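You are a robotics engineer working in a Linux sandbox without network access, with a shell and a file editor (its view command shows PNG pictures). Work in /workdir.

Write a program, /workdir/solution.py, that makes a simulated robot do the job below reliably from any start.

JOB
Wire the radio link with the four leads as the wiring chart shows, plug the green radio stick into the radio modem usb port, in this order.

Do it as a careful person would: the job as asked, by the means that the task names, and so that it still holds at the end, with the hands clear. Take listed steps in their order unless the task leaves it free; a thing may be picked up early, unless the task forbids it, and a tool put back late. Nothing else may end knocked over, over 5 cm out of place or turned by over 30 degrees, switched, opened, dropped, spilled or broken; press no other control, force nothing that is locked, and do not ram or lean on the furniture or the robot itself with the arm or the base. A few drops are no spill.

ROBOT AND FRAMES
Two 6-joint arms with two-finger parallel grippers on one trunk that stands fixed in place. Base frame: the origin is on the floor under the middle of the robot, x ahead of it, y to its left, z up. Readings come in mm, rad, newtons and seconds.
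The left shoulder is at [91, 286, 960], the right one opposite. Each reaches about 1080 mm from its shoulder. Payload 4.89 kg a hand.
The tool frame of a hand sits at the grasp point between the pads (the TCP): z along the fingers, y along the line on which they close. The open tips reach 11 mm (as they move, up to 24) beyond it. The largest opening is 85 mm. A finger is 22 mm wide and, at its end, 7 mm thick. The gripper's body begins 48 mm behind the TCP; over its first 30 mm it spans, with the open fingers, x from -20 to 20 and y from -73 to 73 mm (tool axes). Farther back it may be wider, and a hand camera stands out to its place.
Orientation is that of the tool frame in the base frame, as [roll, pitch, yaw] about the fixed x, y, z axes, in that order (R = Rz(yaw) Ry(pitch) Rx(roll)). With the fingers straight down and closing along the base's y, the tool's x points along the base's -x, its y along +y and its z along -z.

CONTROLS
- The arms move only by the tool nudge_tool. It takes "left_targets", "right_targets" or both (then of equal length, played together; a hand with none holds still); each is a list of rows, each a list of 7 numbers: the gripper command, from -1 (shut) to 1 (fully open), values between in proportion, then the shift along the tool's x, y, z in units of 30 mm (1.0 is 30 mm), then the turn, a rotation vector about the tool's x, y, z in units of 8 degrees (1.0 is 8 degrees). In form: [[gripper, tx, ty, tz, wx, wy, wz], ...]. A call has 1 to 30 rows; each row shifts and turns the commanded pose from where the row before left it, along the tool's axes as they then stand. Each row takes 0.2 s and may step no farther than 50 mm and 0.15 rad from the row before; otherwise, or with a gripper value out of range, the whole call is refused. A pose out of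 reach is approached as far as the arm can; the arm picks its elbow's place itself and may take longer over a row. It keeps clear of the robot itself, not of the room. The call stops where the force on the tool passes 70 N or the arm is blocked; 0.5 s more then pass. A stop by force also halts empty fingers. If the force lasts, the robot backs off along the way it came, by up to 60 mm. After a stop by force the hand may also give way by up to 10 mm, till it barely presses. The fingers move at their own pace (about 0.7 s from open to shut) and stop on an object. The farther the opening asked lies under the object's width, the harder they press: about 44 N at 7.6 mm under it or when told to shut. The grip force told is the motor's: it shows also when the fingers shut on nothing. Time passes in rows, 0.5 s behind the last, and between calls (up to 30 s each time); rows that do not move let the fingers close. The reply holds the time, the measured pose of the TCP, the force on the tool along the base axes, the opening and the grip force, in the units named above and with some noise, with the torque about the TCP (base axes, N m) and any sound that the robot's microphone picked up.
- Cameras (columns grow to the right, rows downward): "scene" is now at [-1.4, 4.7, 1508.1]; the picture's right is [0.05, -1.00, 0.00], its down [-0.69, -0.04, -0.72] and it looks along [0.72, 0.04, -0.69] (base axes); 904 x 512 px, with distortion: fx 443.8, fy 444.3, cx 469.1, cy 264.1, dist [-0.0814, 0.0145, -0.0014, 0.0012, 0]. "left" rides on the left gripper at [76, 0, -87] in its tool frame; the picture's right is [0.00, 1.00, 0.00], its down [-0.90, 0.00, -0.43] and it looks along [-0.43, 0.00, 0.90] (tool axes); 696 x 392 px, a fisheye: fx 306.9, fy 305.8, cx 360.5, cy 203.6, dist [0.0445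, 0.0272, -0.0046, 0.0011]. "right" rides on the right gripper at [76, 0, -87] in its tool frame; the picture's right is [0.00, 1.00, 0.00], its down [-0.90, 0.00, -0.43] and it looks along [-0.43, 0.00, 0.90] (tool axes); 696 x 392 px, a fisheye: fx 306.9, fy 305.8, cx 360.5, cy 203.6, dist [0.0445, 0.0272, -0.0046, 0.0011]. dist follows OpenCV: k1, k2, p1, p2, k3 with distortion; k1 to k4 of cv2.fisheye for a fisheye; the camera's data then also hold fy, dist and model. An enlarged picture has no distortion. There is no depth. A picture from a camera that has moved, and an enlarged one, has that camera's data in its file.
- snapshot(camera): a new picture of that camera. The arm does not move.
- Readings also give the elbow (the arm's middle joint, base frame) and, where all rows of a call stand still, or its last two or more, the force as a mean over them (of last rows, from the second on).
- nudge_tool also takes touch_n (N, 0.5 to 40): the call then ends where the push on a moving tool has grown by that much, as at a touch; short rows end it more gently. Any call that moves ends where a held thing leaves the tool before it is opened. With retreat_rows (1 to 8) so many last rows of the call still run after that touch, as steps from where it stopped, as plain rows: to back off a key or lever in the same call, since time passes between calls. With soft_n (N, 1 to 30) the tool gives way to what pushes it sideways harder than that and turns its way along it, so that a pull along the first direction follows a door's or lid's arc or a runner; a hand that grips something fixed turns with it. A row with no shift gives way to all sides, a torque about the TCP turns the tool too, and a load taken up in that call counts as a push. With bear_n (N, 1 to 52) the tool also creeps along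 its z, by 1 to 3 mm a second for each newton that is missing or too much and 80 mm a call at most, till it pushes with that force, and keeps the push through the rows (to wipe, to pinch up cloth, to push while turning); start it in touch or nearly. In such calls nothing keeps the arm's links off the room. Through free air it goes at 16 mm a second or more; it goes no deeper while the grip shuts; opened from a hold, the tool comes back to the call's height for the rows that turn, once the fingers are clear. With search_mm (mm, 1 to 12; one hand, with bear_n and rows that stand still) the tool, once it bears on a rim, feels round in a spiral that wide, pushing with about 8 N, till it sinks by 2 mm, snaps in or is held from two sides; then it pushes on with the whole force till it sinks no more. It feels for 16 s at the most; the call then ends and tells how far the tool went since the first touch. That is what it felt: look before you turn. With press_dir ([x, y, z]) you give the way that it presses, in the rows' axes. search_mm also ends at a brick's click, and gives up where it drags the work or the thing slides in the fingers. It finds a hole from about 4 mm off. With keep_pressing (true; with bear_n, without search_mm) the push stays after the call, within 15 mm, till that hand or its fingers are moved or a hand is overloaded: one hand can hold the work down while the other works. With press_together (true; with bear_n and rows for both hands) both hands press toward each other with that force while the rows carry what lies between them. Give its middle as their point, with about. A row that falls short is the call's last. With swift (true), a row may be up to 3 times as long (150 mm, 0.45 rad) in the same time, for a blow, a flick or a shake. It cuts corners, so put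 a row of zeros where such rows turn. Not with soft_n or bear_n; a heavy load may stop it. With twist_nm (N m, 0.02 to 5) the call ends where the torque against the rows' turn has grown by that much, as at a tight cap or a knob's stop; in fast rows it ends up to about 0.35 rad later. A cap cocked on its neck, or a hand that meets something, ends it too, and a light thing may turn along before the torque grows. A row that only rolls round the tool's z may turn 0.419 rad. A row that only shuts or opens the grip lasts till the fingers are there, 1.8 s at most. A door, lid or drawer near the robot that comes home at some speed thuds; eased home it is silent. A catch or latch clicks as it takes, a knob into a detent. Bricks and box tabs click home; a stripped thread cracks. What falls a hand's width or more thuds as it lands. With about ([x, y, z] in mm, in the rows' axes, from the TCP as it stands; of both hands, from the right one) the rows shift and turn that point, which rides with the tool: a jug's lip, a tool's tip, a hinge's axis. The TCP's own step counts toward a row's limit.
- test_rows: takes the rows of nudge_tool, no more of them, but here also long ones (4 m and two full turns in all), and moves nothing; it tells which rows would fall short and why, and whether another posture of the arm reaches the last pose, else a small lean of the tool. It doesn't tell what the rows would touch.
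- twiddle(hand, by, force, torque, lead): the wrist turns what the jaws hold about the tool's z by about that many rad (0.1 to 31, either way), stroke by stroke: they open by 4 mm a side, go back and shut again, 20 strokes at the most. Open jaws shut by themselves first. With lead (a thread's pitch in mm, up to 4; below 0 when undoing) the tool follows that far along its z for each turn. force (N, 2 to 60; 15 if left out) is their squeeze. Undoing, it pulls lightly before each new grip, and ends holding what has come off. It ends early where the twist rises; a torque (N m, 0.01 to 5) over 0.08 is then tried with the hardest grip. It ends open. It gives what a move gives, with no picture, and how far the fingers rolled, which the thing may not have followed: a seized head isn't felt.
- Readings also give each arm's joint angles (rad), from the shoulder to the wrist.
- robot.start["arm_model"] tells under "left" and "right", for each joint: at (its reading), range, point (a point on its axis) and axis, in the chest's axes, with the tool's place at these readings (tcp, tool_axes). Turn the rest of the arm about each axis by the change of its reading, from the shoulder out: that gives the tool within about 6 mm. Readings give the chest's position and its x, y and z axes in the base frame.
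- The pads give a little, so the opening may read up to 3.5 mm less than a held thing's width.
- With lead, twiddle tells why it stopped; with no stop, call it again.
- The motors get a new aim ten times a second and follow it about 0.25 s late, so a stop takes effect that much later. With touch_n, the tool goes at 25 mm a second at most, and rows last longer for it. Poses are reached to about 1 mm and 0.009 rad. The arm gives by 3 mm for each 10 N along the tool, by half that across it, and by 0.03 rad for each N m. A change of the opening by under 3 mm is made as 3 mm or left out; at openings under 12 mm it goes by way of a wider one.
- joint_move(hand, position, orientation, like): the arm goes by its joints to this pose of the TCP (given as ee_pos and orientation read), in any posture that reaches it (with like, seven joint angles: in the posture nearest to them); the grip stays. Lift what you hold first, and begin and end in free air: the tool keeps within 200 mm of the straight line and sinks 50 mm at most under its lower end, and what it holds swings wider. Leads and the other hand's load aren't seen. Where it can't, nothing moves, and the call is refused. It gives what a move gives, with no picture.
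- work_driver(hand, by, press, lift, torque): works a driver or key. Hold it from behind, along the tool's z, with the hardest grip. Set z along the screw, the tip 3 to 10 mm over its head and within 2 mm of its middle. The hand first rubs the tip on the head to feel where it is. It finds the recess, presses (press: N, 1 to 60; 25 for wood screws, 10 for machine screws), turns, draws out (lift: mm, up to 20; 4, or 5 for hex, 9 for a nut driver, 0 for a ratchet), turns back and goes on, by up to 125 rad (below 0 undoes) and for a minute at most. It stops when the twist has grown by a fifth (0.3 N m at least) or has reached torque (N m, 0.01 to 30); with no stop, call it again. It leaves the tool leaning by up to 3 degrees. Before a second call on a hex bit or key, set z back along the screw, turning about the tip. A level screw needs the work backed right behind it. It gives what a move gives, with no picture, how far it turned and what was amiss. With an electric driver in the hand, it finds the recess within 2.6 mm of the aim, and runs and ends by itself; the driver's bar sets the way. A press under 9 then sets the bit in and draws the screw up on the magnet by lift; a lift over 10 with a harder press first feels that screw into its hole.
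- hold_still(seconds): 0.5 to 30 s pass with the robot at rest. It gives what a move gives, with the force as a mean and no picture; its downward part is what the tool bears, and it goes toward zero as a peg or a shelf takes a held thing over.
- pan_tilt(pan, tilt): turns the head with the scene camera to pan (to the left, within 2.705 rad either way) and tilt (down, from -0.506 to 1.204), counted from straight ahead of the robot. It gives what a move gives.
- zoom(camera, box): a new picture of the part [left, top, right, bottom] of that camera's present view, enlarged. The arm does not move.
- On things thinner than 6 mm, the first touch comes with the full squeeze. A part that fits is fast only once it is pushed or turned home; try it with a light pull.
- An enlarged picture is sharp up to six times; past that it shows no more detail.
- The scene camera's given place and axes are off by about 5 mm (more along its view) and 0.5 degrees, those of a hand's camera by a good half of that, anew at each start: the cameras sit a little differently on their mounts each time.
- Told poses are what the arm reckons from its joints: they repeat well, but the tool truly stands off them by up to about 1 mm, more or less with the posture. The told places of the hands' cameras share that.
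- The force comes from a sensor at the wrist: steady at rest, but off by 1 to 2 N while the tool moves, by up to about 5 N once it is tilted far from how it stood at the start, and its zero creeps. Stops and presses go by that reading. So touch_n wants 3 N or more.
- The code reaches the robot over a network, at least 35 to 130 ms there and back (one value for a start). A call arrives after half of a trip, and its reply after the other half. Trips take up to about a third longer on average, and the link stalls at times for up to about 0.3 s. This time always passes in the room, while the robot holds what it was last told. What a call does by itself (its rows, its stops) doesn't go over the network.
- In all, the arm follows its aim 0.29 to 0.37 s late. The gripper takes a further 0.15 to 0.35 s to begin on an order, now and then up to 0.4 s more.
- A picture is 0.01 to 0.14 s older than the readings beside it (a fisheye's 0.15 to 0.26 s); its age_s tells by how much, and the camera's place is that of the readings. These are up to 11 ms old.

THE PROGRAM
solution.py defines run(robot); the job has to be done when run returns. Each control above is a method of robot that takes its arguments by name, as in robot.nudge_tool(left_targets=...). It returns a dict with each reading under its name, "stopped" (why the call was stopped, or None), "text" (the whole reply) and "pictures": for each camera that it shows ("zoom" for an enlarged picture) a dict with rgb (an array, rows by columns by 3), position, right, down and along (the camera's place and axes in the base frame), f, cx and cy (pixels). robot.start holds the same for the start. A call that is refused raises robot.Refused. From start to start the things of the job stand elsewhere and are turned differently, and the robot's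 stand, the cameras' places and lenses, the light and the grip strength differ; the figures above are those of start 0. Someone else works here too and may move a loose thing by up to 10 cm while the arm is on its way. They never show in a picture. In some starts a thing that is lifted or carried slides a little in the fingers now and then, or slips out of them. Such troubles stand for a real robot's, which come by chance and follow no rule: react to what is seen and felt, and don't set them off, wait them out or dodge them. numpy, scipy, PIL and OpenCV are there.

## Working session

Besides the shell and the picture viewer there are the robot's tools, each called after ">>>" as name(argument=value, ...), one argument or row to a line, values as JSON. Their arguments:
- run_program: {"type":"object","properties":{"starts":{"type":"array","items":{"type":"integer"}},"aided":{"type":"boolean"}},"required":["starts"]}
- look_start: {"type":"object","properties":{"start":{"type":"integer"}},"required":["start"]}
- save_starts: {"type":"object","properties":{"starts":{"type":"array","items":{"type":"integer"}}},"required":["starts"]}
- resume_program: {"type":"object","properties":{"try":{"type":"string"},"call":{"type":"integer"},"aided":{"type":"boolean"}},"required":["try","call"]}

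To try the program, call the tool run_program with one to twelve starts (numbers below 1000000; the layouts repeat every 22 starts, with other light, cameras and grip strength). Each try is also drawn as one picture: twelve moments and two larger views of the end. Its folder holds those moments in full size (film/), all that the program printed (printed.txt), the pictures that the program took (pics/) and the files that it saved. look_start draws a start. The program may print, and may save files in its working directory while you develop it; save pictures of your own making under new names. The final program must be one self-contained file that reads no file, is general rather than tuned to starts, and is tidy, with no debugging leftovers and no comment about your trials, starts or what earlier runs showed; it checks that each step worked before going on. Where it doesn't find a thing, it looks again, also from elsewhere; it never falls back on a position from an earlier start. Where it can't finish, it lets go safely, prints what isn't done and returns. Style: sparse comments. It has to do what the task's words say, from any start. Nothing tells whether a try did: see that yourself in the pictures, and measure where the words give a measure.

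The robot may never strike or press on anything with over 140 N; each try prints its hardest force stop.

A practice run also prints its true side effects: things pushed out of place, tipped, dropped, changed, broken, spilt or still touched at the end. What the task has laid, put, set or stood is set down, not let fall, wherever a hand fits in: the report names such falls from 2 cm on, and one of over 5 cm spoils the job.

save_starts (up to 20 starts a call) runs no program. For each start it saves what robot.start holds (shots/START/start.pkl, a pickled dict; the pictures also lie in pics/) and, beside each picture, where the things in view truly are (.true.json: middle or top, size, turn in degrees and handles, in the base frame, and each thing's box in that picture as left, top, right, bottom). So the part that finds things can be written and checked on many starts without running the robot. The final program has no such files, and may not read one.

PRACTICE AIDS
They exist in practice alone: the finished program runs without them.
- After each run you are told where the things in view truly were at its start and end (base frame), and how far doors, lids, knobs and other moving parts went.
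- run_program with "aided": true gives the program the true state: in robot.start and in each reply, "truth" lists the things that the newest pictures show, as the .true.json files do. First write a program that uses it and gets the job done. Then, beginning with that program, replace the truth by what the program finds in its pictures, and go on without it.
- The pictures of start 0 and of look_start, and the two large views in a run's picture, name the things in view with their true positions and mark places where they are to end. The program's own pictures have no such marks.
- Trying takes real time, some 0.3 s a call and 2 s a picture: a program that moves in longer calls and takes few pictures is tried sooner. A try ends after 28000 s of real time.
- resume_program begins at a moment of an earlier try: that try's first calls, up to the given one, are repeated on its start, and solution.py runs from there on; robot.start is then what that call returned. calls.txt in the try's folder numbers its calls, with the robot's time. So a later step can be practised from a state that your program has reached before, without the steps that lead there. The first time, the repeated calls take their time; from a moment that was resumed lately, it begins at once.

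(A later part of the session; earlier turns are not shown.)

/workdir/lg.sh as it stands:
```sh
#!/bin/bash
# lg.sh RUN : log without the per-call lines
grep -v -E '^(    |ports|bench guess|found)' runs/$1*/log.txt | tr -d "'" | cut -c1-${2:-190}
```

>>> run_program(
  starts=[0,1,2,3,4,5,7,8,9,10,11,13],
)

```text
start 0: the program ran to its end; ended at 1024 s after 491 calls; force stops 0; side effects: none; picture: runs/035_start0/film.png
truly, at the start (base frame, mm): blue network lead middle [738.0, 422.0, 743.0]; blue network plug middle [855.0, 400.0, 747.0], turned -127.0 degrees; blue network plug middle [792.0, 317.0, 747.0], turned -127.0 degrees; red trigger lead middle [682.0, 144.0, 743.0]; red trigger plug middle [783.0, 205.0, 747.0], turned -85.0 degrees; red trigger plug middle [793.0, 101.0, 747.0], turned -85.0 degrees; black power lead middle [613.0, 73.0, 744.0]; black power plug middle [705.0, 147.0, 748.0], turned -76.0 degrees; black power plug middle [726.0, 46.0, 747.0], turned -75.0 degrees; yellow network lead middle [682.0, -231.0, 743.0]; yellow network plug middle [772.0, -155.0, 747.0], turned -76.0 degrees; yellow network plug middle [798.0, -256.0, 747.0], turned -76.0 degrees; green radio stick middle [998.0, 486.0, 748.0], turned -68.0 degrees; yellow cleaning cloth middle [819.0, 708.0, 851.0], its own corners [[948.0, 849.0, 851.0], [688.0, 839.0, 851.0], [695.0, 576.0, 851.0], [954.0, 586.0, 852.0]], 100% lying open
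truly, at the end (base frame, mm): blue network lead middle [777.0, -13.0, 760.0]; blue network plug middle [881.0, 41.0, 780.0], turned -90.0 degrees; blue network plug middle [880.0, -68.0, 780.0], turned -90.0 degrees; red trigger lead middle [776.0, -149.0, 761.0]; red trigger plug middle [881.0, -112.0, 780.0], turned -90.0 degrees; red trigger plug middle [881.0, -186.0, 780.0], turned -90.0 degrees; black power lead middle [777.0, 310.0, 761.0]; black power plug middle [879.0, 338.0, 780.0], turned -90.0 degrees; black power plug middle [878.0, 267.0, 781.0], turned -90.0 degrees; yellow network lead middle [777.0, 133.0, 762.0]; yellow network plug middle [881.0, 185.0, 780.0], turned -90.0 degrees; yellow network plug middle [881.0, 81.0, 780.0], turned -90.0 degrees; green radio stick middle [865.0, 226.0, 780.0], turned 90.0 degrees; radio modem usb port middle [901.0, 227.0, 780.0], turned -90.0 degrees
truly, parts that move: top tool drawer unit drawer slides from 0 (shut) to 405 (open) mm: 0 at the start, 0 to 0 on the way, 0 at the end
fault at [580. 311. 773.]
Setback: the left hand did not get where it was sent
Setback: the yellow plug was caught or lost on its way
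fault at [816. 358. 811.]
Setback: the green plug was caught or lost on its way

start 1: the program ran to its end; ended at 957 s after 505 calls; force stops 0; side effects: none; picture: runs/035_start1/film.png
truly, at the start (base frame, mm): blue network lead middle [815.0, 469.0, 743.0]; blue network plug middle [922.0, 419.0, 747.0], turned -141.0 degrees; blue network plug middle [842.0, 354.0, 747.0], turned -141.0 degrees; red trigger lead middle [579.0, 304.0, 745.0]; red trigger plug middle [694.0, 276.0, 747.0], turned -130.0 degrees; red trigger plug middle [628.0, 196.0, 748.0], turned -130.0 degrees; black power lead middle [611.0, 262.0, 743.0]; black power plug middle [702.0, 187.0, 747.0], turned -156.0 degrees; black power plug middle [606.0, 146.0, 747.0], turned -154.0 degrees; yellow network lead middle [362.0, 102.0, 743.0]; yellow network plug middle [477.0, 73.0, 747.0], turned -130.0 degrees; yellow network plug middle [410.0, -6.0, 747.0], turned -130.0 degrees; green radio stick middle [1040.0, 305.0, 748.0], turned -133.0 degrees
truly, at the end (base frame, mm): blue network lead middle [540.0, 148.0, 762.0]; blue network plug middle [652.0, 114.0, 780.0], turned -135.0 degrees; blue network plug middle [574.0, 36.0, 780.0], turned -135.0 degrees; red trigger lead middle [444.0, 53.0, 761.0]; red trigger plug middle [544.0, 5.0, 780.0], turned -135.0 degrees; red trigger plug middle [491.0, -47.0, 780.0], turned -135.0 degrees; black power lead middle [764.0, 373.0, 761.0]; black power plug middle [860.0, 325.0, 780.0], turned -135.0 degrees; black power plug middle [811.0, 275.0, 780.0], turned -135.0 degrees; yellow network lead middle [644.0, 253.0, 761.0]; yellow network plug middle [754.0, 216.0, 780.0], turned -135.0 degrees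; yellow network plug middle [681.0, 142.0, 780.0], turned -135.0 degrees; green radio stick middle [772.0, 256.0, 780.0], turned -135.0 degrees; radio modem usb port middle [798.0, 231.0, 780.0], turned -135.0 degrees
truly, parts that move: top tool drawer unit drawer slides from 0 (shut) to 405 (open) mm: 0 at the start, 0 to 0 on the way, 0 at the end
Setback: something is in the fingers' way at the yellow plug
fault at [626. 197. 813.]
Setback: the yellow plug was caught or lost on its way
fault at [581. 185. 814.]
Setback: the blue plug was caught or lost on its way
fault at [747. 284. 813.]
Setback: the green plug was caught or lost on its way

start 2: the program ran to its end; ended at 931 s after 489 calls; force stops 0; side effects: none; picture: runs/035_start2/film.png
truly, at the start (base frame, mm): blue network lead middle [718.0, 351.0, 743.0]; blue network plug middle [833.0, 380.0, 747.0], turned -102.0 degrees; blue network plug middle [812.0, 278.0, 747.0], turned -102.0 degrees; red trigger lead middle [678.0, 203.0, 743.0]; red trigger plug middle [794.0, 226.0, 747.0], turned -105.0 degrees; red trigger plug middle [767.0, 125.0, 747.0], turned -105.0 degrees; black power lead middle [711.0, 0.0, 743.0]; black power plug middle [822.0, 35.0, 747.0], turned -99.0 degrees; black power plug middle [807.0, -67.0, 747.0], turned -99.0 degrees; yellow network lead middle [597.0, -128.0, 742.0]; yellow network plug middle [714.0, -108.0, 747.0], turned -106.0 degrees; yellow network plug middle [685.0, -208.0, 747.0], turned -106.0 degrees; green radio stick middle [907.0, 463.0, 748.0], turned -107.0 degrees; yellow cleaning cloth middle [819.0, 708.0, 851.0], its own corners [[948.0, 849.0, 851.0], [688.0, 839.0, 851.0], [695.0, 576.0, 851.0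], [954.0, 586.0, 852.0]], 100% lying open
truly, at the end (base frame, mm): blue network lead middle [777.0, -13.0, 761.0]; blue network plug middle [880.0, 41.0, 780.0], turned -90.0 degrees; blue network plug middle [880.0, -68.0, 780.0], turned -90.0 degrees; red trigger lead middle [776.0, -149.0, 760.0]; red trigger plug middle [881.0, -112.0, 780.0], turned -90.0 degrees; red trigger plug middle [881.0, -186.0, 780.0], turned -90.0 degrees; black power lead middle [776.0, 304.0, 761.0]; black power plug middle [879.0, 338.0, 780.0], turned -90.0 degrees; black power plug middle [879.0, 268.0, 780.0], turned -90.0 degrees; yellow network lead middle [776.0, 133.0, 762.0]; yellow network plug middle [881.0, 186.0, 780.0], turned -90.0 degrees; yellow network plug middle [880.0, 81.0, 780.0], turned -90.0 degrees; green radio stick middle [865.0, 226.0, 780.0], turned -90.0 degrees; radio modem usb port middle [901.0, 227.0, 780.0], turned -90.0 degrees
truly, parts that move: top tool drawer unit drawer slides from 0 (shut) to 405 (open) mm: 0 at the start, 0 to 0 on the way, 0 at the end
fault at [779. -67. 815.]
Setback: the blue plug was caught or lost on its way
Setback: something is in the fingers' way at the blue plug
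Setback: something is in the fingers' way at the blue plug
Setback: something is in the fingers' way at the blue plug
fault at [794. -72. 814.]
Setback: the blue plug was caught or lost on its way
fault at [814. 406. 812.]
Setback: the green plug was caught or lost on its way

start 3: the program ran to its end; ended at 1042 s after 507 calls; force stops 0; side effects: none; picture: runs/035_start3/film.png
truly, at the start (base frame, mm): blue network lead middle [670.0, 279.0, 743.0]; blue network plug middle [788.0, 263.0, 747.0], turned -124.0 degrees; blue network plug middle [730.0, 177.0, 747.0], turned -124.0 degrees; red trigger lead middle [713.0, 134.0, 748.0]; red trigger plug middle [814.0, 189.0, 747.0], turned -85.0 degrees; red trigger plug middle [823.0, 86.0, 747.0], turned -85.0 degrees; black power lead middle [719.0, 46.0, 743.0]; black power plug middle [834.0, 25.0, 747.0], turned -126.0 degrees; black power plug middle [772.0, -59.0, 747.0], turned -126.0 degrees; yellow network lead middle [611.0, -198.0, 743.0]; yellow network plug middle [694.0, -113.0, 747.0], turned -71.0 degrees; yellow network plug middle [729.0, -211.0, 747.0], turned -71.0 degrees; green radio stick middle [876.0, 489.0, 748.0], turned -75.0 degrees
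truly, at the end (base frame, mm): blue network lead middle [777.0, -14.0, 762.0]; blue network plug middle [880.0, 41.0, 780.0], turned -90.0 degrees; blue network plug middle [880.0, -68.0, 780.0], turned -90.0 degrees; red trigger lead middle [777.0, -143.0, 765.0]; red trigger plug middle [881.0, -112.0, 780.0], turned -90.0 degrees; red trigger plug middle [881.0, -186.0, 780.0], turned -90.0 degrees; black power lead middle [776.0, 303.0, 761.0]; black power plug middle [879.0, 338.0, 780.0], turned -90.0 degrees; black power plug middle [879.0, 268.0, 780.0], turned -90.0 degrees; yellow network lead middle [776.0, 133.0, 763.0]; yellow network plug middle [881.0, 186.0, 780.0], turned -90.0 degrees; yellow network plug middle [880.0, 81.0, 780.0], turned -90.0 degrees; green radio stick middle [865.0, 227.0, 780.0], turned -90.0 degrees; radio modem usb port middle [901.0, 227.0, 780.0], turned -90.0 degrees
truly, parts that move: top tool drawer unit drawer slides from 0 (shut) to 405 (open) mm: 0 at the start, 0 to 0 on the way, 0 at the end
fault at [798. 336. 812.]
Setback: the black plug was caught or lost on its way
fault at [ 780. -115.  817.]
Setback: the red plug was caught or lost on its way
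fault at [817. 394. 815.]
Setback: the green plug was caught or lost on its way

start 4: the program ran to its end; ended at 960 s after 462 calls; force stops 0; side effects: none; picture: runs/035_start4/film.png
truly, at the start (base frame, mm): blue network lead middle [686.0, 190.0, 745.0]; blue network plug middle [770.0, 271.0, 747.0], turned -69.0 degrees; blue network plug middle [805.0, 175.0, 747.0], turned -75.0 degrees; red trigger lead middle [701.0, 178.0, 743.0]; red trigger plug middle [812.0, 229.0, 747.0], turned -91.0 degrees; red trigger plug middle [802.0, 121.0, 747.0], turned -88.0 degrees; black power lead middle [695.0, -64.0, 743.0]; black power plug middle [772.0, 24.0, 747.0], turned -68.0 degrees; black power plug middle [812.0, -72.0, 747.0], turned -68.0 degrees; yellow network lead middle [614.0, -74.0, 743.0]; yellow network plug middle [726.0, -33.0, 748.0], turned -95.0 degrees; yellow network plug middle [714.0, -136.0, 747.0], turned -96.0 degrees; green radio stick middle [918.0, 484.0, 748.0], turned -71.0 degrees
truly, at the end (base frame, mm): blue network lead middle [777.0, -20.0, 761.0]; blue network plug middle [880.0, 41.0, 780.0], turned -90.0 degrees; blue network plug middle [880.0, -68.0, 780.0], turned -90.0 degrees; red trigger lead middle [776.0, -149.0, 761.0]; red trigger plug middle [881.0, -112.0, 780.0], turned -90.0 degrees; red trigger plug middle [881.0, -186.0, 780.0], turned -90.0 degrees; black power lead middle [776.0, 303.0, 761.0]; black power plug middle [879.0, 338.0, 780.0], turned -90.0 degrees; black power plug middle [879.0, 268.0, 780.0], turned -90.0 degrees; yellow network lead middle [777.0, 133.0, 760.0]; yellow network plug middle [881.0, 186.0, 780.0], turned -90.0 degrees; yellow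 network plug middle [880.0, 81.0, 779.0], turned -90.0 degrees; green radio stick middle [865.0, 227.0, 780.0], turned -90.0 degrees; radio modem usb port middle [901.0, 227.0, 780.0], turned -90.0 degrees
truly, parts that move: top tool drawer unit drawer slides from 0 (shut) to 405 (open) mm: 0 at the start, 0 to 0 on the way, 0 at the end
fault at [648. 450. 783.]
Setback: the left hand did not get where it was sent
Setback: the fingers did not close cleanly on the blue plug
fault at [813. 396. 811.]
Setback: the green plug was caught or lost on its way

start 5: the program ran to its end; ended at 884 s after 455 calls; force stops 0; side effects: none; picture: runs/035_start5/film.png
truly, at the start (base frame, mm): blue network lead middle [698.0, 372.0, 745.0]; blue network plug middle [794.0, 447.0, 747.0], turned -77.0 degrees; blue network plug middle [810.0, 347.0, 748.0], turned -76.0 degrees; red trigger lead middle [663.0, 266.0, 745.0]; red trigger plug middle [773.0, 275.0, 747.0], turned -115.0 degrees; red trigger plug middle [750.0, 179.0, 747.0], turned -111.0 degrees; black power lead middle [748.0, 66.0, 743.0]; black power plug middle [864.0, 80.0, 747.0], turned -109.0 degrees; black power plug middle [830.0, -18.0, 747.0], turned -109.0 degrees; yellow network lead middle [699.0, -199.0, 743.0]; yellow network plug middle [779.0, -112.0, 747.0], turned -69.0 degrees; yellow network plug middle [817.0, -208.0, 747.0], turned -68.0 degrees; green radio stick middle [1000.0, 526.0, 748.0], turned -73.0 degrees
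truly, at the end (base frame, mm): blue network lead middle [777.0, 36.0, 762.0]; blue network plug middle [881.0, 91.0, 780.0], turned -90.0 degrees; blue network plug middle [881.0, -18.0, 780.0], turned -90.0 degrees; red trigger lead middle [775.0, -99.0, 767.0]; red trigger plug middle [881.0, -136.0, 780.0], turned 90.0 degrees; red trigger plug middle [881.0, -62.0, 780.0], turned 90.0 degrees; black power lead middle [776.0, 355.0, 758.0]; black power plug middle [879.0, 388.0, 780.0], turned -90.0 degrees; black power plug middle [878.0, 317.0, 778.0], turned -89.0 degrees; yellow network lead middle [777.0, 184.0, 762.0]; yellow network plug middle [881.0, 236.0, 780.0], turned -90.0 degrees; yellow network plug middle [881.0, 131.0, 780.0], turned -90.0 degrees; green radio stick middle [865.0, 277.0, 780.0], turned -90.0 degrees; radio modem usb port middle [901.0, 277.0, 780.0], turned -90.0 degrees
truly, parts that move: top tool drawer unit drawer slides from 0 (shut) to 405 (open) mm: 0 at the start, 0 to 0 on the way, 0 at the end
fault at [753.  59. 913.]
Setback: the black lead was caught or lost as it was lifted
fault at [817. 336. 816.]
Setback: the green plug was caught or lost on its way

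start 7: the program ran to its end; ended at 889 s after 442 calls; force stops 0; side effects: none; picture: runs/035_start7/film.png
truly, at the start (base frame, mm): blue network lead middle [719.0, 354.0, 743.0]; blue network plug middle [815.0, 423.0, 747.0], turned -81.0 degrees; blue network plug middle [832.0, 320.0, 747.0], turned -81.0 degrees; red trigger lead middle [716.0, 227.0, 743.0]; red trigger plug middle [831.0, 259.0, 747.0], turned -100.0 degrees; red trigger plug middle [812.0, 156.0, 747.0], turned -100.0 degrees; black power lead middle [701.0, 38.0, 743.0]; black power plug middle [818.0, 47.0, 747.0], turned -112.0 degrees; black power plug middle [779.0, -50.0, 747.0], turned -112.0 degrees; yellow network lead middle [690.0, -214.0, 743.0]; yellow network plug middle [765.0, -122.0, 747.0], turned -65.0 degrees; yellow network plug middle [809.0, -217.0, 747.0], turned -65.0 degrees; green radio stick middle [876.0, 482.0, 748.0], turned -96.0 degrees; yellow cleaning cloth middle [819.0, 708.0, 851.0], its own corners [[948.0, 849.0, 851.0], [688.0, 839.0, 851.0], [695.0, 576.0, 851.0], [954.0, 586.0, 852.0]], 100% lying open
truly, at the end (base frame, mm): blue network lead middle [777.0, -13.0, 760.0]; blue network plug middle [881.0, 41.0, 780.0], turned -90.0 degrees; blue network plug middle [880.0, -68.0, 780.0], turned -90.0 degrees; red trigger lead middle [776.0, -149.0, 763.0]; red trigger plug middle [881.0, -112.0, 780.0], turned -90.0 degrees; red trigger plug middle [881.0, -186.0, 780.0], turned -90.0 degrees; black power lead middle [776.0, 304.0, 761.0]; black power plug middle [879.0, 338.0, 780.0], turned -90.0 degrees; black power plug middle [879.0, 268.0, 780.0], turned -90.0 degrees; yellow network lead middle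 [776.0, 134.0, 761.0]; yellow network plug middle [881.0, 186.0, 780.0], turned -90.0 degrees; yellow network plug middle [881.0, 81.0, 780.0], turned -90.0 degrees; green radio stick middle [865.0, 227.0, 780.0], turned -90.0 degrees; radio modem usb port middle [901.0, 227.0, 780.0], turned -90.0 degrees
truly, parts that move: top tool drawer unit drawer slides from 0 (shut) to 405 (open) mm: 0 at the start, 0 to 0 on the way, 0 at the end
fault at [650. 451. 772.]
Setback: the left hand did not get where it was sent
fault at [815. 443. 812.]
Setback: the green plug was caught or lost on its way

start 8: the program ran to its end; ended at 987 s after 493 calls; force stops 0; side effects: none; picture: runs/035_start8/film.png
truly, at the start (base frame, mm): blue network lead middle [696.0, 268.0, 743.0]; blue network plug middle [816.0, 272.0, 747.0], turned -113.0 degrees; blue network plug middle [767.0, 172.0, 747.0], turned -116.0 degrees; red trigger lead middle [709.0, 165.0, 745.0]; red trigger plug middle [816.0, 217.0, 747.0], turned -90.0 degrees; red trigger plug middle [816.0, 113.0, 747.0], turned -90.0 degrees; black power lead middle [727.0, -50.0, 743.0]; black power plug middle [793.0, 46.0, 747.0], turned -60.0 degrees; black power plug middle [844.0, -44.0, 747.0], turned -60.0 degrees; yellow network lead middle [673.0, -122.0, 745.0]; yellow network plug middle [791.0, -114.0, 747.0], turned -113.0 degrees; yellow network plug middle [751.0, -211.0, 747.0], turned -112.0 degrees; green radio stick middle [859.0, 481.0, 748.0], turned -117.0 degrees; yellow cleaning cloth middle [819.0, 708.0, 851.0], its own corners [[948.0, 849.0, 851.0], [688.0, 839.0, 851.0], [695.0, 576.0, 851.0], [954.0, 586.0, 852.0]], 100% lying open
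truly, at the end (base frame, mm): blue network lead middle [777.0, -14.0, 761.0]; blue network plug middle [881.0, 41.0, 780.0], turned -90.0 degrees; blue network plug middle [880.0, -68.0, 780.0], turned -90.0 degrees; red trigger lead middle [776.0, -149.0, 761.0]; red trigger plug middle [881.0, -112.0, 780.0], turned -90.0 degrees; red trigger plug middle [881.0, -186.0, 780.0], turned -90.0 degrees; black power lead middle [776.0, 304.0, 761.0]; black power plug middle [879.0, 338.0, 780.0], turned -90.0 degrees; black power plug middle [879.0, 268.0, 780.0], turned -90.0 degrees; yellow network lead middle [777.0, 134.0, 762.0]; yellow network plug middle [881.0, 186.0, 780.0], turned -90.0 degrees; yellow network plug middle [881.0, 81.0, 780.0], turned -90.0 degrees; green radio stick middle [865.0, 226.0, 780.0], turned -90.0 degrees; radio modem usb port middle [901.0, 227.0, 780.0], turned -90.0 degrees
truly, parts that move: top tool drawer unit drawer slides from 0 (shut) to 405 (open) mm: 0 at the start, 0 to 0 on the way, 0 at the end
fault at [787. -69. 814.]
Setback: the blue plug was caught or lost on its way
fault at [ 794. -112.  815.]
Setback: the red plug was caught or lost on its way
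fault at [815. 306. 811.]
Setback: the green plug was caught or lost on its way

start 9: the program ran to its end; ended at 1077 s after 564 calls; force stops 0; side effects: none; picture: runs/035_start9/film.png
truly, at the start (base frame, mm): blue network lead middle [720.0, 434.0, 743.0]; blue network plug middle [838.0, 446.0, 747.0], turned -110.0 degrees; blue network plug middle [802.0, 348.0, 747.0], turned -110.0 degrees; red trigger lead middle [637.0, 309.0, 743.0]; red trigger plug middle [754.0, 291.0, 747.0], turned -125.0 degrees; red trigger plug middle [695.0, 205.0, 747.0], turned -124.0 degrees; black power lead middle [531.0, 316.0, 745.0]; black power plug middle [640.0, 266.0, 748.0], turned -139.0 degrees; black power plug middle [552.0, 201.0, 747.0], turned -143.0 degrees; yellow network lead middle [384.0, 86.0, 743.0]; yellow network plug middle [489.0, 32.0, 747.0], turned -143.0 degrees; yellow network plug middle [406.0, -30.0, 747.0], turned -143.0 degrees
truly, at the end (base frame, mm): blue network lead middle [540.0, 149.0, 762.0]; blue network plug middle [652.0, 114.0, 780.0], turned -135.0 degrees; blue network plug middle [574.0, 36.0, 780.0], turned -135.0 degrees; red trigger lead middle [444.0, 53.0, 760.0]; red trigger plug middle [544.0, 5.0, 780.0], turned -135.0 degrees; red trigger plug middle [491.0, -47.0, 780.0], turned -135.0 degrees; black power lead middle [771.0, 379.0, 762.0]; black power plug middle [860.0, 325.0, 780.0], turned -135.0 degrees; black power plug middle [811.0, 275.0, 780.0], turned -135.0 degrees; yellow network lead middle [644.0, 253.0, 760.0]; yellow network plug middle [754.0, 216.0, 780.0], turned -135.0 degrees; yellow network plug middle [680.0, 142.0, 780.0], turned -135.0 degrees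; green radio stick middle [772.0, 256.0, 780.0], turned -135.0 degrees; radio modem usb port middle [798.0, 231.0, 780.0], turned -135.0 degrees
truly, parts that move: top tool drawer unit drawer slides from 0 (shut) to 405 (open) mm: 0 at the start, 0 to 0 on the way, 0 at the end; second tool drawer unit drawer slides from 0 (shut) to 405 (open) mm: 0 at the start, 0 to 0 on the way, 0 at the end
fault at [682. 284. 810.]
Setback: the yellow plug was caught or lost on its way
Setback: something is in the fingers' way at the yellow plug
fault at [533.  75. 814.]
Setback: the blue plug was caught or lost on its way
fault at [745. 286. 813.]
Setback: the green plug was caught or lost on its way

start 10: the program ran to its end; ended at 1057 s after 507 calls; force stops 0; side effects: none; picture: runs/035_start10/film.png
truly, at the start (base frame, mm): blue network lead middle [611.0, 254.0, 743.0]; blue network plug middle [729.0, 266.0, 747.0], turned -111.0 degrees; blue network plug middle [692.0, 168.0, 747.0], turned -111.0 degrees; red trigger lead middle [706.0, 140.0, 743.0]; red trigger plug middle [815.0, 187.0, 747.0], turned -93.0 degrees; red trigger plug middle [810.0, 83.0, 747.0], turned -93.0 degrees; black power lead middle [679.0, 12.0, 743.0]; black power plug middle [795.0, 28.0, 747.0], turned -108.0 degrees; black power plug middle [762.0, -70.0, 747.0], turned -108.0 degrees; yellow network lead middle [737.0, -252.0, 743.0]; yellow network plug middle [817.0, -165.0, 747.0], turned -69.0 degrees; yellow network plug middle [855.0, -262.0, 747.0], turned -69.0 degrees; green radio stick middle [1028.0, 411.0, 748.0], turned -107.0 degrees; yellow cleaning cloth middle [819.0, 708.0, 851.0], its own corners [[948.0, 849.0, 851.0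], [688.0, 839.0, 851.0], [695.0, 576.0, 851.0], [954.0, 586.0, 852.0]], 100% lying open
truly, at the end (base frame, mm): blue network lead middle [777.0, -14.0, 760.0]; blue network plug middle [881.0, 41.0, 780.0], turned -90.0 degrees; blue network plug middle [880.0, -68.0, 780.0], turned -90.0 degrees; red trigger lead middle [776.0, -149.0, 760.0]; red trigger plug middle [881.0, -112.0, 780.0], turned -90.0 degrees; red trigger plug middle [881.0, -186.0, 780.0], turned -90.0 degrees; black power lead middle [777.0, 308.0, 760.0]; black power plug middle [879.0, 338.0, 780.0], turned -90.0 degrees; black power plug middle [879.0, 268.0, 780.0], turned -90.0 degrees; yellow network lead middle [777.0, 134.0, 761.0]; yellow network plug middle [881.0, 186.0, 780.0], turned -90.0 degrees; yellow network plug middle [881.0, 81.0, 780.0], turned -90.0 degrees; green radio stick middle [865.0, 227.0, 780.0], turned -90.0 degrees; radio modem usb port middle [901.0, 227.0, 780.0], turned -90.0 degrees
truly, parts that move: top tool drawer unit drawer slides from 0 (shut) to 405 (open) mm: 0 at the start, 0 to 0 on the way, 0 at the end; second tool drawer unit drawer slides from 0 (shut) to 405 (open) mm: 0 at the start, 0 to 0 on the way, 0 at the end
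fault at [773. -21. 940.]
Setback: the black lead was caught or lost as it was lifted
fault at [997. 430. 811.]
Setback: the green plug was caught or lost on its way

start 11: the program ran to its end; ended at 885 s after 431 calls; force stops 0; side effects: none; picture: runs/035_start11/film.png
truly, at the start (base frame, mm): blue network lead middle [678.0, 388.0, 743.0]; blue network plug middle [796.0, 401.0, 747.0], turned -110.0 degrees; blue network plug middle [760.0, 303.0, 747.0], turned -110.0 degrees; red trigger lead middle [739.0, 264.0, 743.0]; red trigger plug middle [844.0, 317.0, 747.0], turned -90.0 degrees; red trigger plug middle [846.0, 213.0, 747.0], turned -89.0 degrees; black power lead middle [721.0, -46.0, 743.0]; black power plug middle [816.0, 20.0, 747.0], turned -81.0 degrees; black power plug middle [832.0, -83.0, 747.0], turned -81.0 degrees; yellow network lead middle [638.0, -152.0, 743.0]; yellow network plug middle [756.0, -137.0, 747.0], turned -108.0 degrees; yellow network plug middle [723.0, -235.0, 747.0], turned -108.0 degrees; green radio stick middle [933.0, 465.0, 748.0], turned -97.0 degrees; yellow cleaning cloth middle [819.0, 708.0, 851.0], its own corners [[948.0, 849.0, 851.0], [688.0, 839.0, 851.0], [695.0, 576.0, 851.0], [954.0, 586.0, 852.0]], 100% lying open
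truly, at the end (base frame, mm): blue network lead middle [777.0, -13.0, 762.0]; blue network plug middle [881.0, 41.0, 780.0], turned -90.0 degrees; blue network plug middle [880.0, -68.0, 780.0], turned -90.0 degrees; red trigger lead middle [776.0, -149.0, 761.0]; red trigger plug middle [881.0, -112.0, 780.0], turned -90.0 degrees; red trigger plug middle [881.0, -186.0, 780.0], turned -90.0 degrees; black power lead middle [776.0, 303.0, 761.0]; black power plug middle [879.0, 338.0, 780.0], turned -90.0 degrees; black power plug middle [879.0, 268.0, 780.0], turned -90.0 degrees; yellow network lead middle [776.0, 134.0, 763.0]; yellow network plug middle [881.0, 186.0, 780.0], turned -90.0 degrees; yellow network plug middle [881.0, 81.0, 780.0], turned -90.0 degrees; green radio stick middle [865.0, 227.0, 780.0], turned -90.0 degrees; radio modem usb port middle [901.0, 227.0, 780.0], turned -90.0 degrees
truly, parts that move: top tool drawer unit drawer slides from 0 (shut) to 405 (open) mm: 0 at the start, 0 to 0 on the way, 0 at the end
fault at [652. 139. 806.]
Setback: the left hand did not get where it was sent
fault at [812. 406. 813.]
Setback: the green plug was caught or lost on its way

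start 13: the program ran to its end; ended at 1002 s after 493 calls; force stops 0; side effects: none; picture: runs/035_start13/film.png
truly, at the start (base frame, mm): blue network lead middle [611.0, 277.0, 743.0]; blue network plug middle [711.0, 340.0, 747.0], turned -84.0 degrees; blue network plug middle [722.0, 236.0, 747.0], turned -84.0 degrees; red trigger lead middle [709.0, 293.0, 752.0]; red trigger plug middle [806.0, 359.0, 747.0], turned -83.0 degrees; red trigger plug middle [819.0, 256.0, 747.0], turned -83.0 degrees; black power lead middle [641.0, 61.0, 743.0]; black power plug middle [744.0, 117.0, 747.0], turned -88.0 degrees; black power plug middle [748.0, 13.0, 747.0], turned -88.0 degrees; yellow network lead middle [720.0, -119.0, 743.0]; yellow network plug middle [815.0, -47.0, 747.0], turned -79.0 degrees; yellow network plug middle [835.0, -149.0, 747.0], turned -79.0 degrees; green radio stick middle [1027.0, 497.0, 748.0], turned -102.0 degrees; yellow cleaning cloth middle [819.0, 758.0, 851.0], its own corners [[948.0, 899.0, 851.0], [688.0, 889.0, 851.0], [695.0, 626.0, 851.0], [954.0, 636.0, 852.0]], 100% lying open
truly, at the end (base frame, mm): blue network lead middle [776.0, 36.0, 763.0]; blue network plug middle [880.0, 92.0, 780.0], turned -90.0 degrees; blue network plug middle [880.0, -18.0, 781.0], turned -90.0 degrees; red trigger lead middle [776.0, -102.0, 775.0]; red trigger plug middle [881.0, -62.0, 780.0], turned -90.0 degrees; red trigger plug middle [881.0, -136.0, 780.0], turned -90.0 degrees; black power lead middle [777.0, 360.0, 761.0]; black power plug middle [879.0, 388.0, 780.0], turned -90.0 degrees; black power plug middle [879.0, 318.0, 780.0], turned -90.0 degrees; yellow network lead middle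 [777.0, 183.0, 762.0]; yellow network plug middle [880.0, 236.0, 780.0], turned -90.0 degrees; yellow network plug middle [881.0, 131.0, 780.0], turned -90.0 degrees; green radio stick middle [864.0, 277.0, 781.0], turned -90.0 degrees; radio modem usb port middle [901.0, 277.0, 780.0], turned -90.0 degrees
truly, parts that move: top tool drawer unit drawer slides from 0 (shut) to 405 (open) mm: 0 at the start, 0 to 0 on the way, 0 at the end
fault at [654. 361. 817.]
Setback: the left hand did not get where it was sent
Setback: something is in the fingers' way at the blue plug
fault at [814. 475. 813.]
Setback: the green plug was caught or lost on its way
```

```bash
cd /workdir; for s in 5 0; do echo == $s; ./lg.sh 035_start$s 130 | grep -A9 "taking black DC" | tail -10; ./lg.sh 035_start$s 130 | grep -B1 "check black DC"; grep -c "pop" runs/035_start$s/log.txt; done; grep -h "heard" runs/03[05]_*/log.txt | sed 's/.*heard/heard/' | sort | uniq -c
```

```text
== 5
taking black DC 8.09 left [16.0 0.0] False 38.00
fit black 1.00 [1.1 -0.5 -0.7] [-0.0 0.5 -0.2]
staged 16.80 0.10
shut 16.00 34.30
fit black 0.94 [1.0 0.3 -0.2] [-0.0 0.9 0.1]
fit black 1.00 [0.6 0.6 -0.4] [-0.1 -1.5 -0.0]
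slip 0.23 [0.6 0.0 -0.4] [0.0 -1.5 0.0]
fit black 0.92 [0.0 0.1 -0.1] [-0.1 -0.8 0.4]
slip 0.14 [0.0 0.0 -0.1] [0.0 -0.8 0.0]
pushed 15.00 False False [-4.8 -0.2 0.4] [-0.2 1.2 0.0] [0.1 3.3 0.3]
fit black 1.00 [1.0 0.8 -1.1] [-0.3 0.5 0.2]
check black DC True
--
fit black 1.00 [1.1 0.8 -0.3] [-0.4 0.2 0.2]
check black DC True
--
fit black 1.00 [-1.4 0.7 -1.6] [-0.2 -0.9 0.7]
check black DC True
0
== 0
taking black DC 8.09 left [16.0 0.0] False 38.00
fit black 1.00 [0.6 0.0 1.2] [12.2 3.0 -0.3]
staged 18.10 0.20
shut 16.00 43.80
fit black 1.00 [1.0 -0.5 0.2] [0.0 3.0 0.4]
fit black 1.00 [-0.7 -0.1 0.4] [0.1 0.5 0.1]
slip 0.13 [-0.7 0.0 0.4] [0.0 0.5 0.0]
fit black 1.00 [-0.6 0.0 0.4] [0.1 1.0 0.1]
slip 0.14 [-0.6 0.0 0.4] [0.0 1.0 0.0]
pushed 15.00 False False [-4.6 0.5 0.6] [0.0 0.4 0.3] [0.6 2.1 0.4]
fit black 0.94 [0.9 0.2 0.5] [-0.4 -0.1 0.3]
check black DC True
--
fit black 0.94 [1.5 0.0 0.5] [-0.3 -0.0 0.3]
check black DC True
--
fit black 0.92 [0.9 0.5 0.3] [-0.4 -0.2 0.5]
check black DC True
0
    212 heard: snap
```

```bash
cd /workdir; ls; wc -l src/*.py; cat build.sh
```

```text
__pycache__
benches.pkl
build.sh
cam.py
lg.sh
lib.py
lv.sh
mkres.sh
mont.py
old
ov.py
pics
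pushes.py
revive.py
runs
shots
solution.py
src
start0
stash.py
sub.py
t2.py
t_ant.py
t_ba.py
t_ba2.py
t_close.py
t_cross.py
t_cs.py
t_find.py
t_fit.py
t_guess.py
t_hand.py
t_inhand.py
t_lay.py
t_lift.py
t_over.py
t_pinch.py
t_pitch.py
t_plan.py
t_shape.py
t_skew.py
t_skew2.py
t_stick.py
t_stick2.py
t_stick3.py
t_stick4.py
t_stick5.py
t_stick6.py
t_survey.py
t_survey2.py
transfers.pkl
v
   147 src/a_geom.py
   136 src/b_bench.py
   131 src/c_arm.py
    76 src/d_hand.py
   259 src/e_plugs.py
   161 src/f_cell.py
   171 src/g_leads.py
   283 src/h_hand.py
   308 src/i_job.py
    43 src/x_base.py
    50 src/x_close.py
    35 src/x_drag.py
    33 src/x_fault.py
    20 src/x_flip.py
    15 src/x_hand.py
    43 src/x_hang.py
    22 src/x_rel.py
    23 src/x_roll.py
    34 src/x_rows.py
    49 src/x_script.py
    15 src/x_slots.py
    12 src/x_stick.py
    45 src/x_survey.py
    12 src/x_t.py
    30 src/x_var.py
    49 src/z_trace.py
  2202 total
#!/bin/bash
# usage: build.sh [main file]  -> solution.py (with tracing) and lib.py (for offline use)
cd /workdir
cat src/[a-w]_*.py > /tmp/body.py
cat /tmp/body.py src/z_trace.py > lib.py
cat /tmp/body.py src/z_trace.py $1 > solution.py
python3 -m py_compile solution.py
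```

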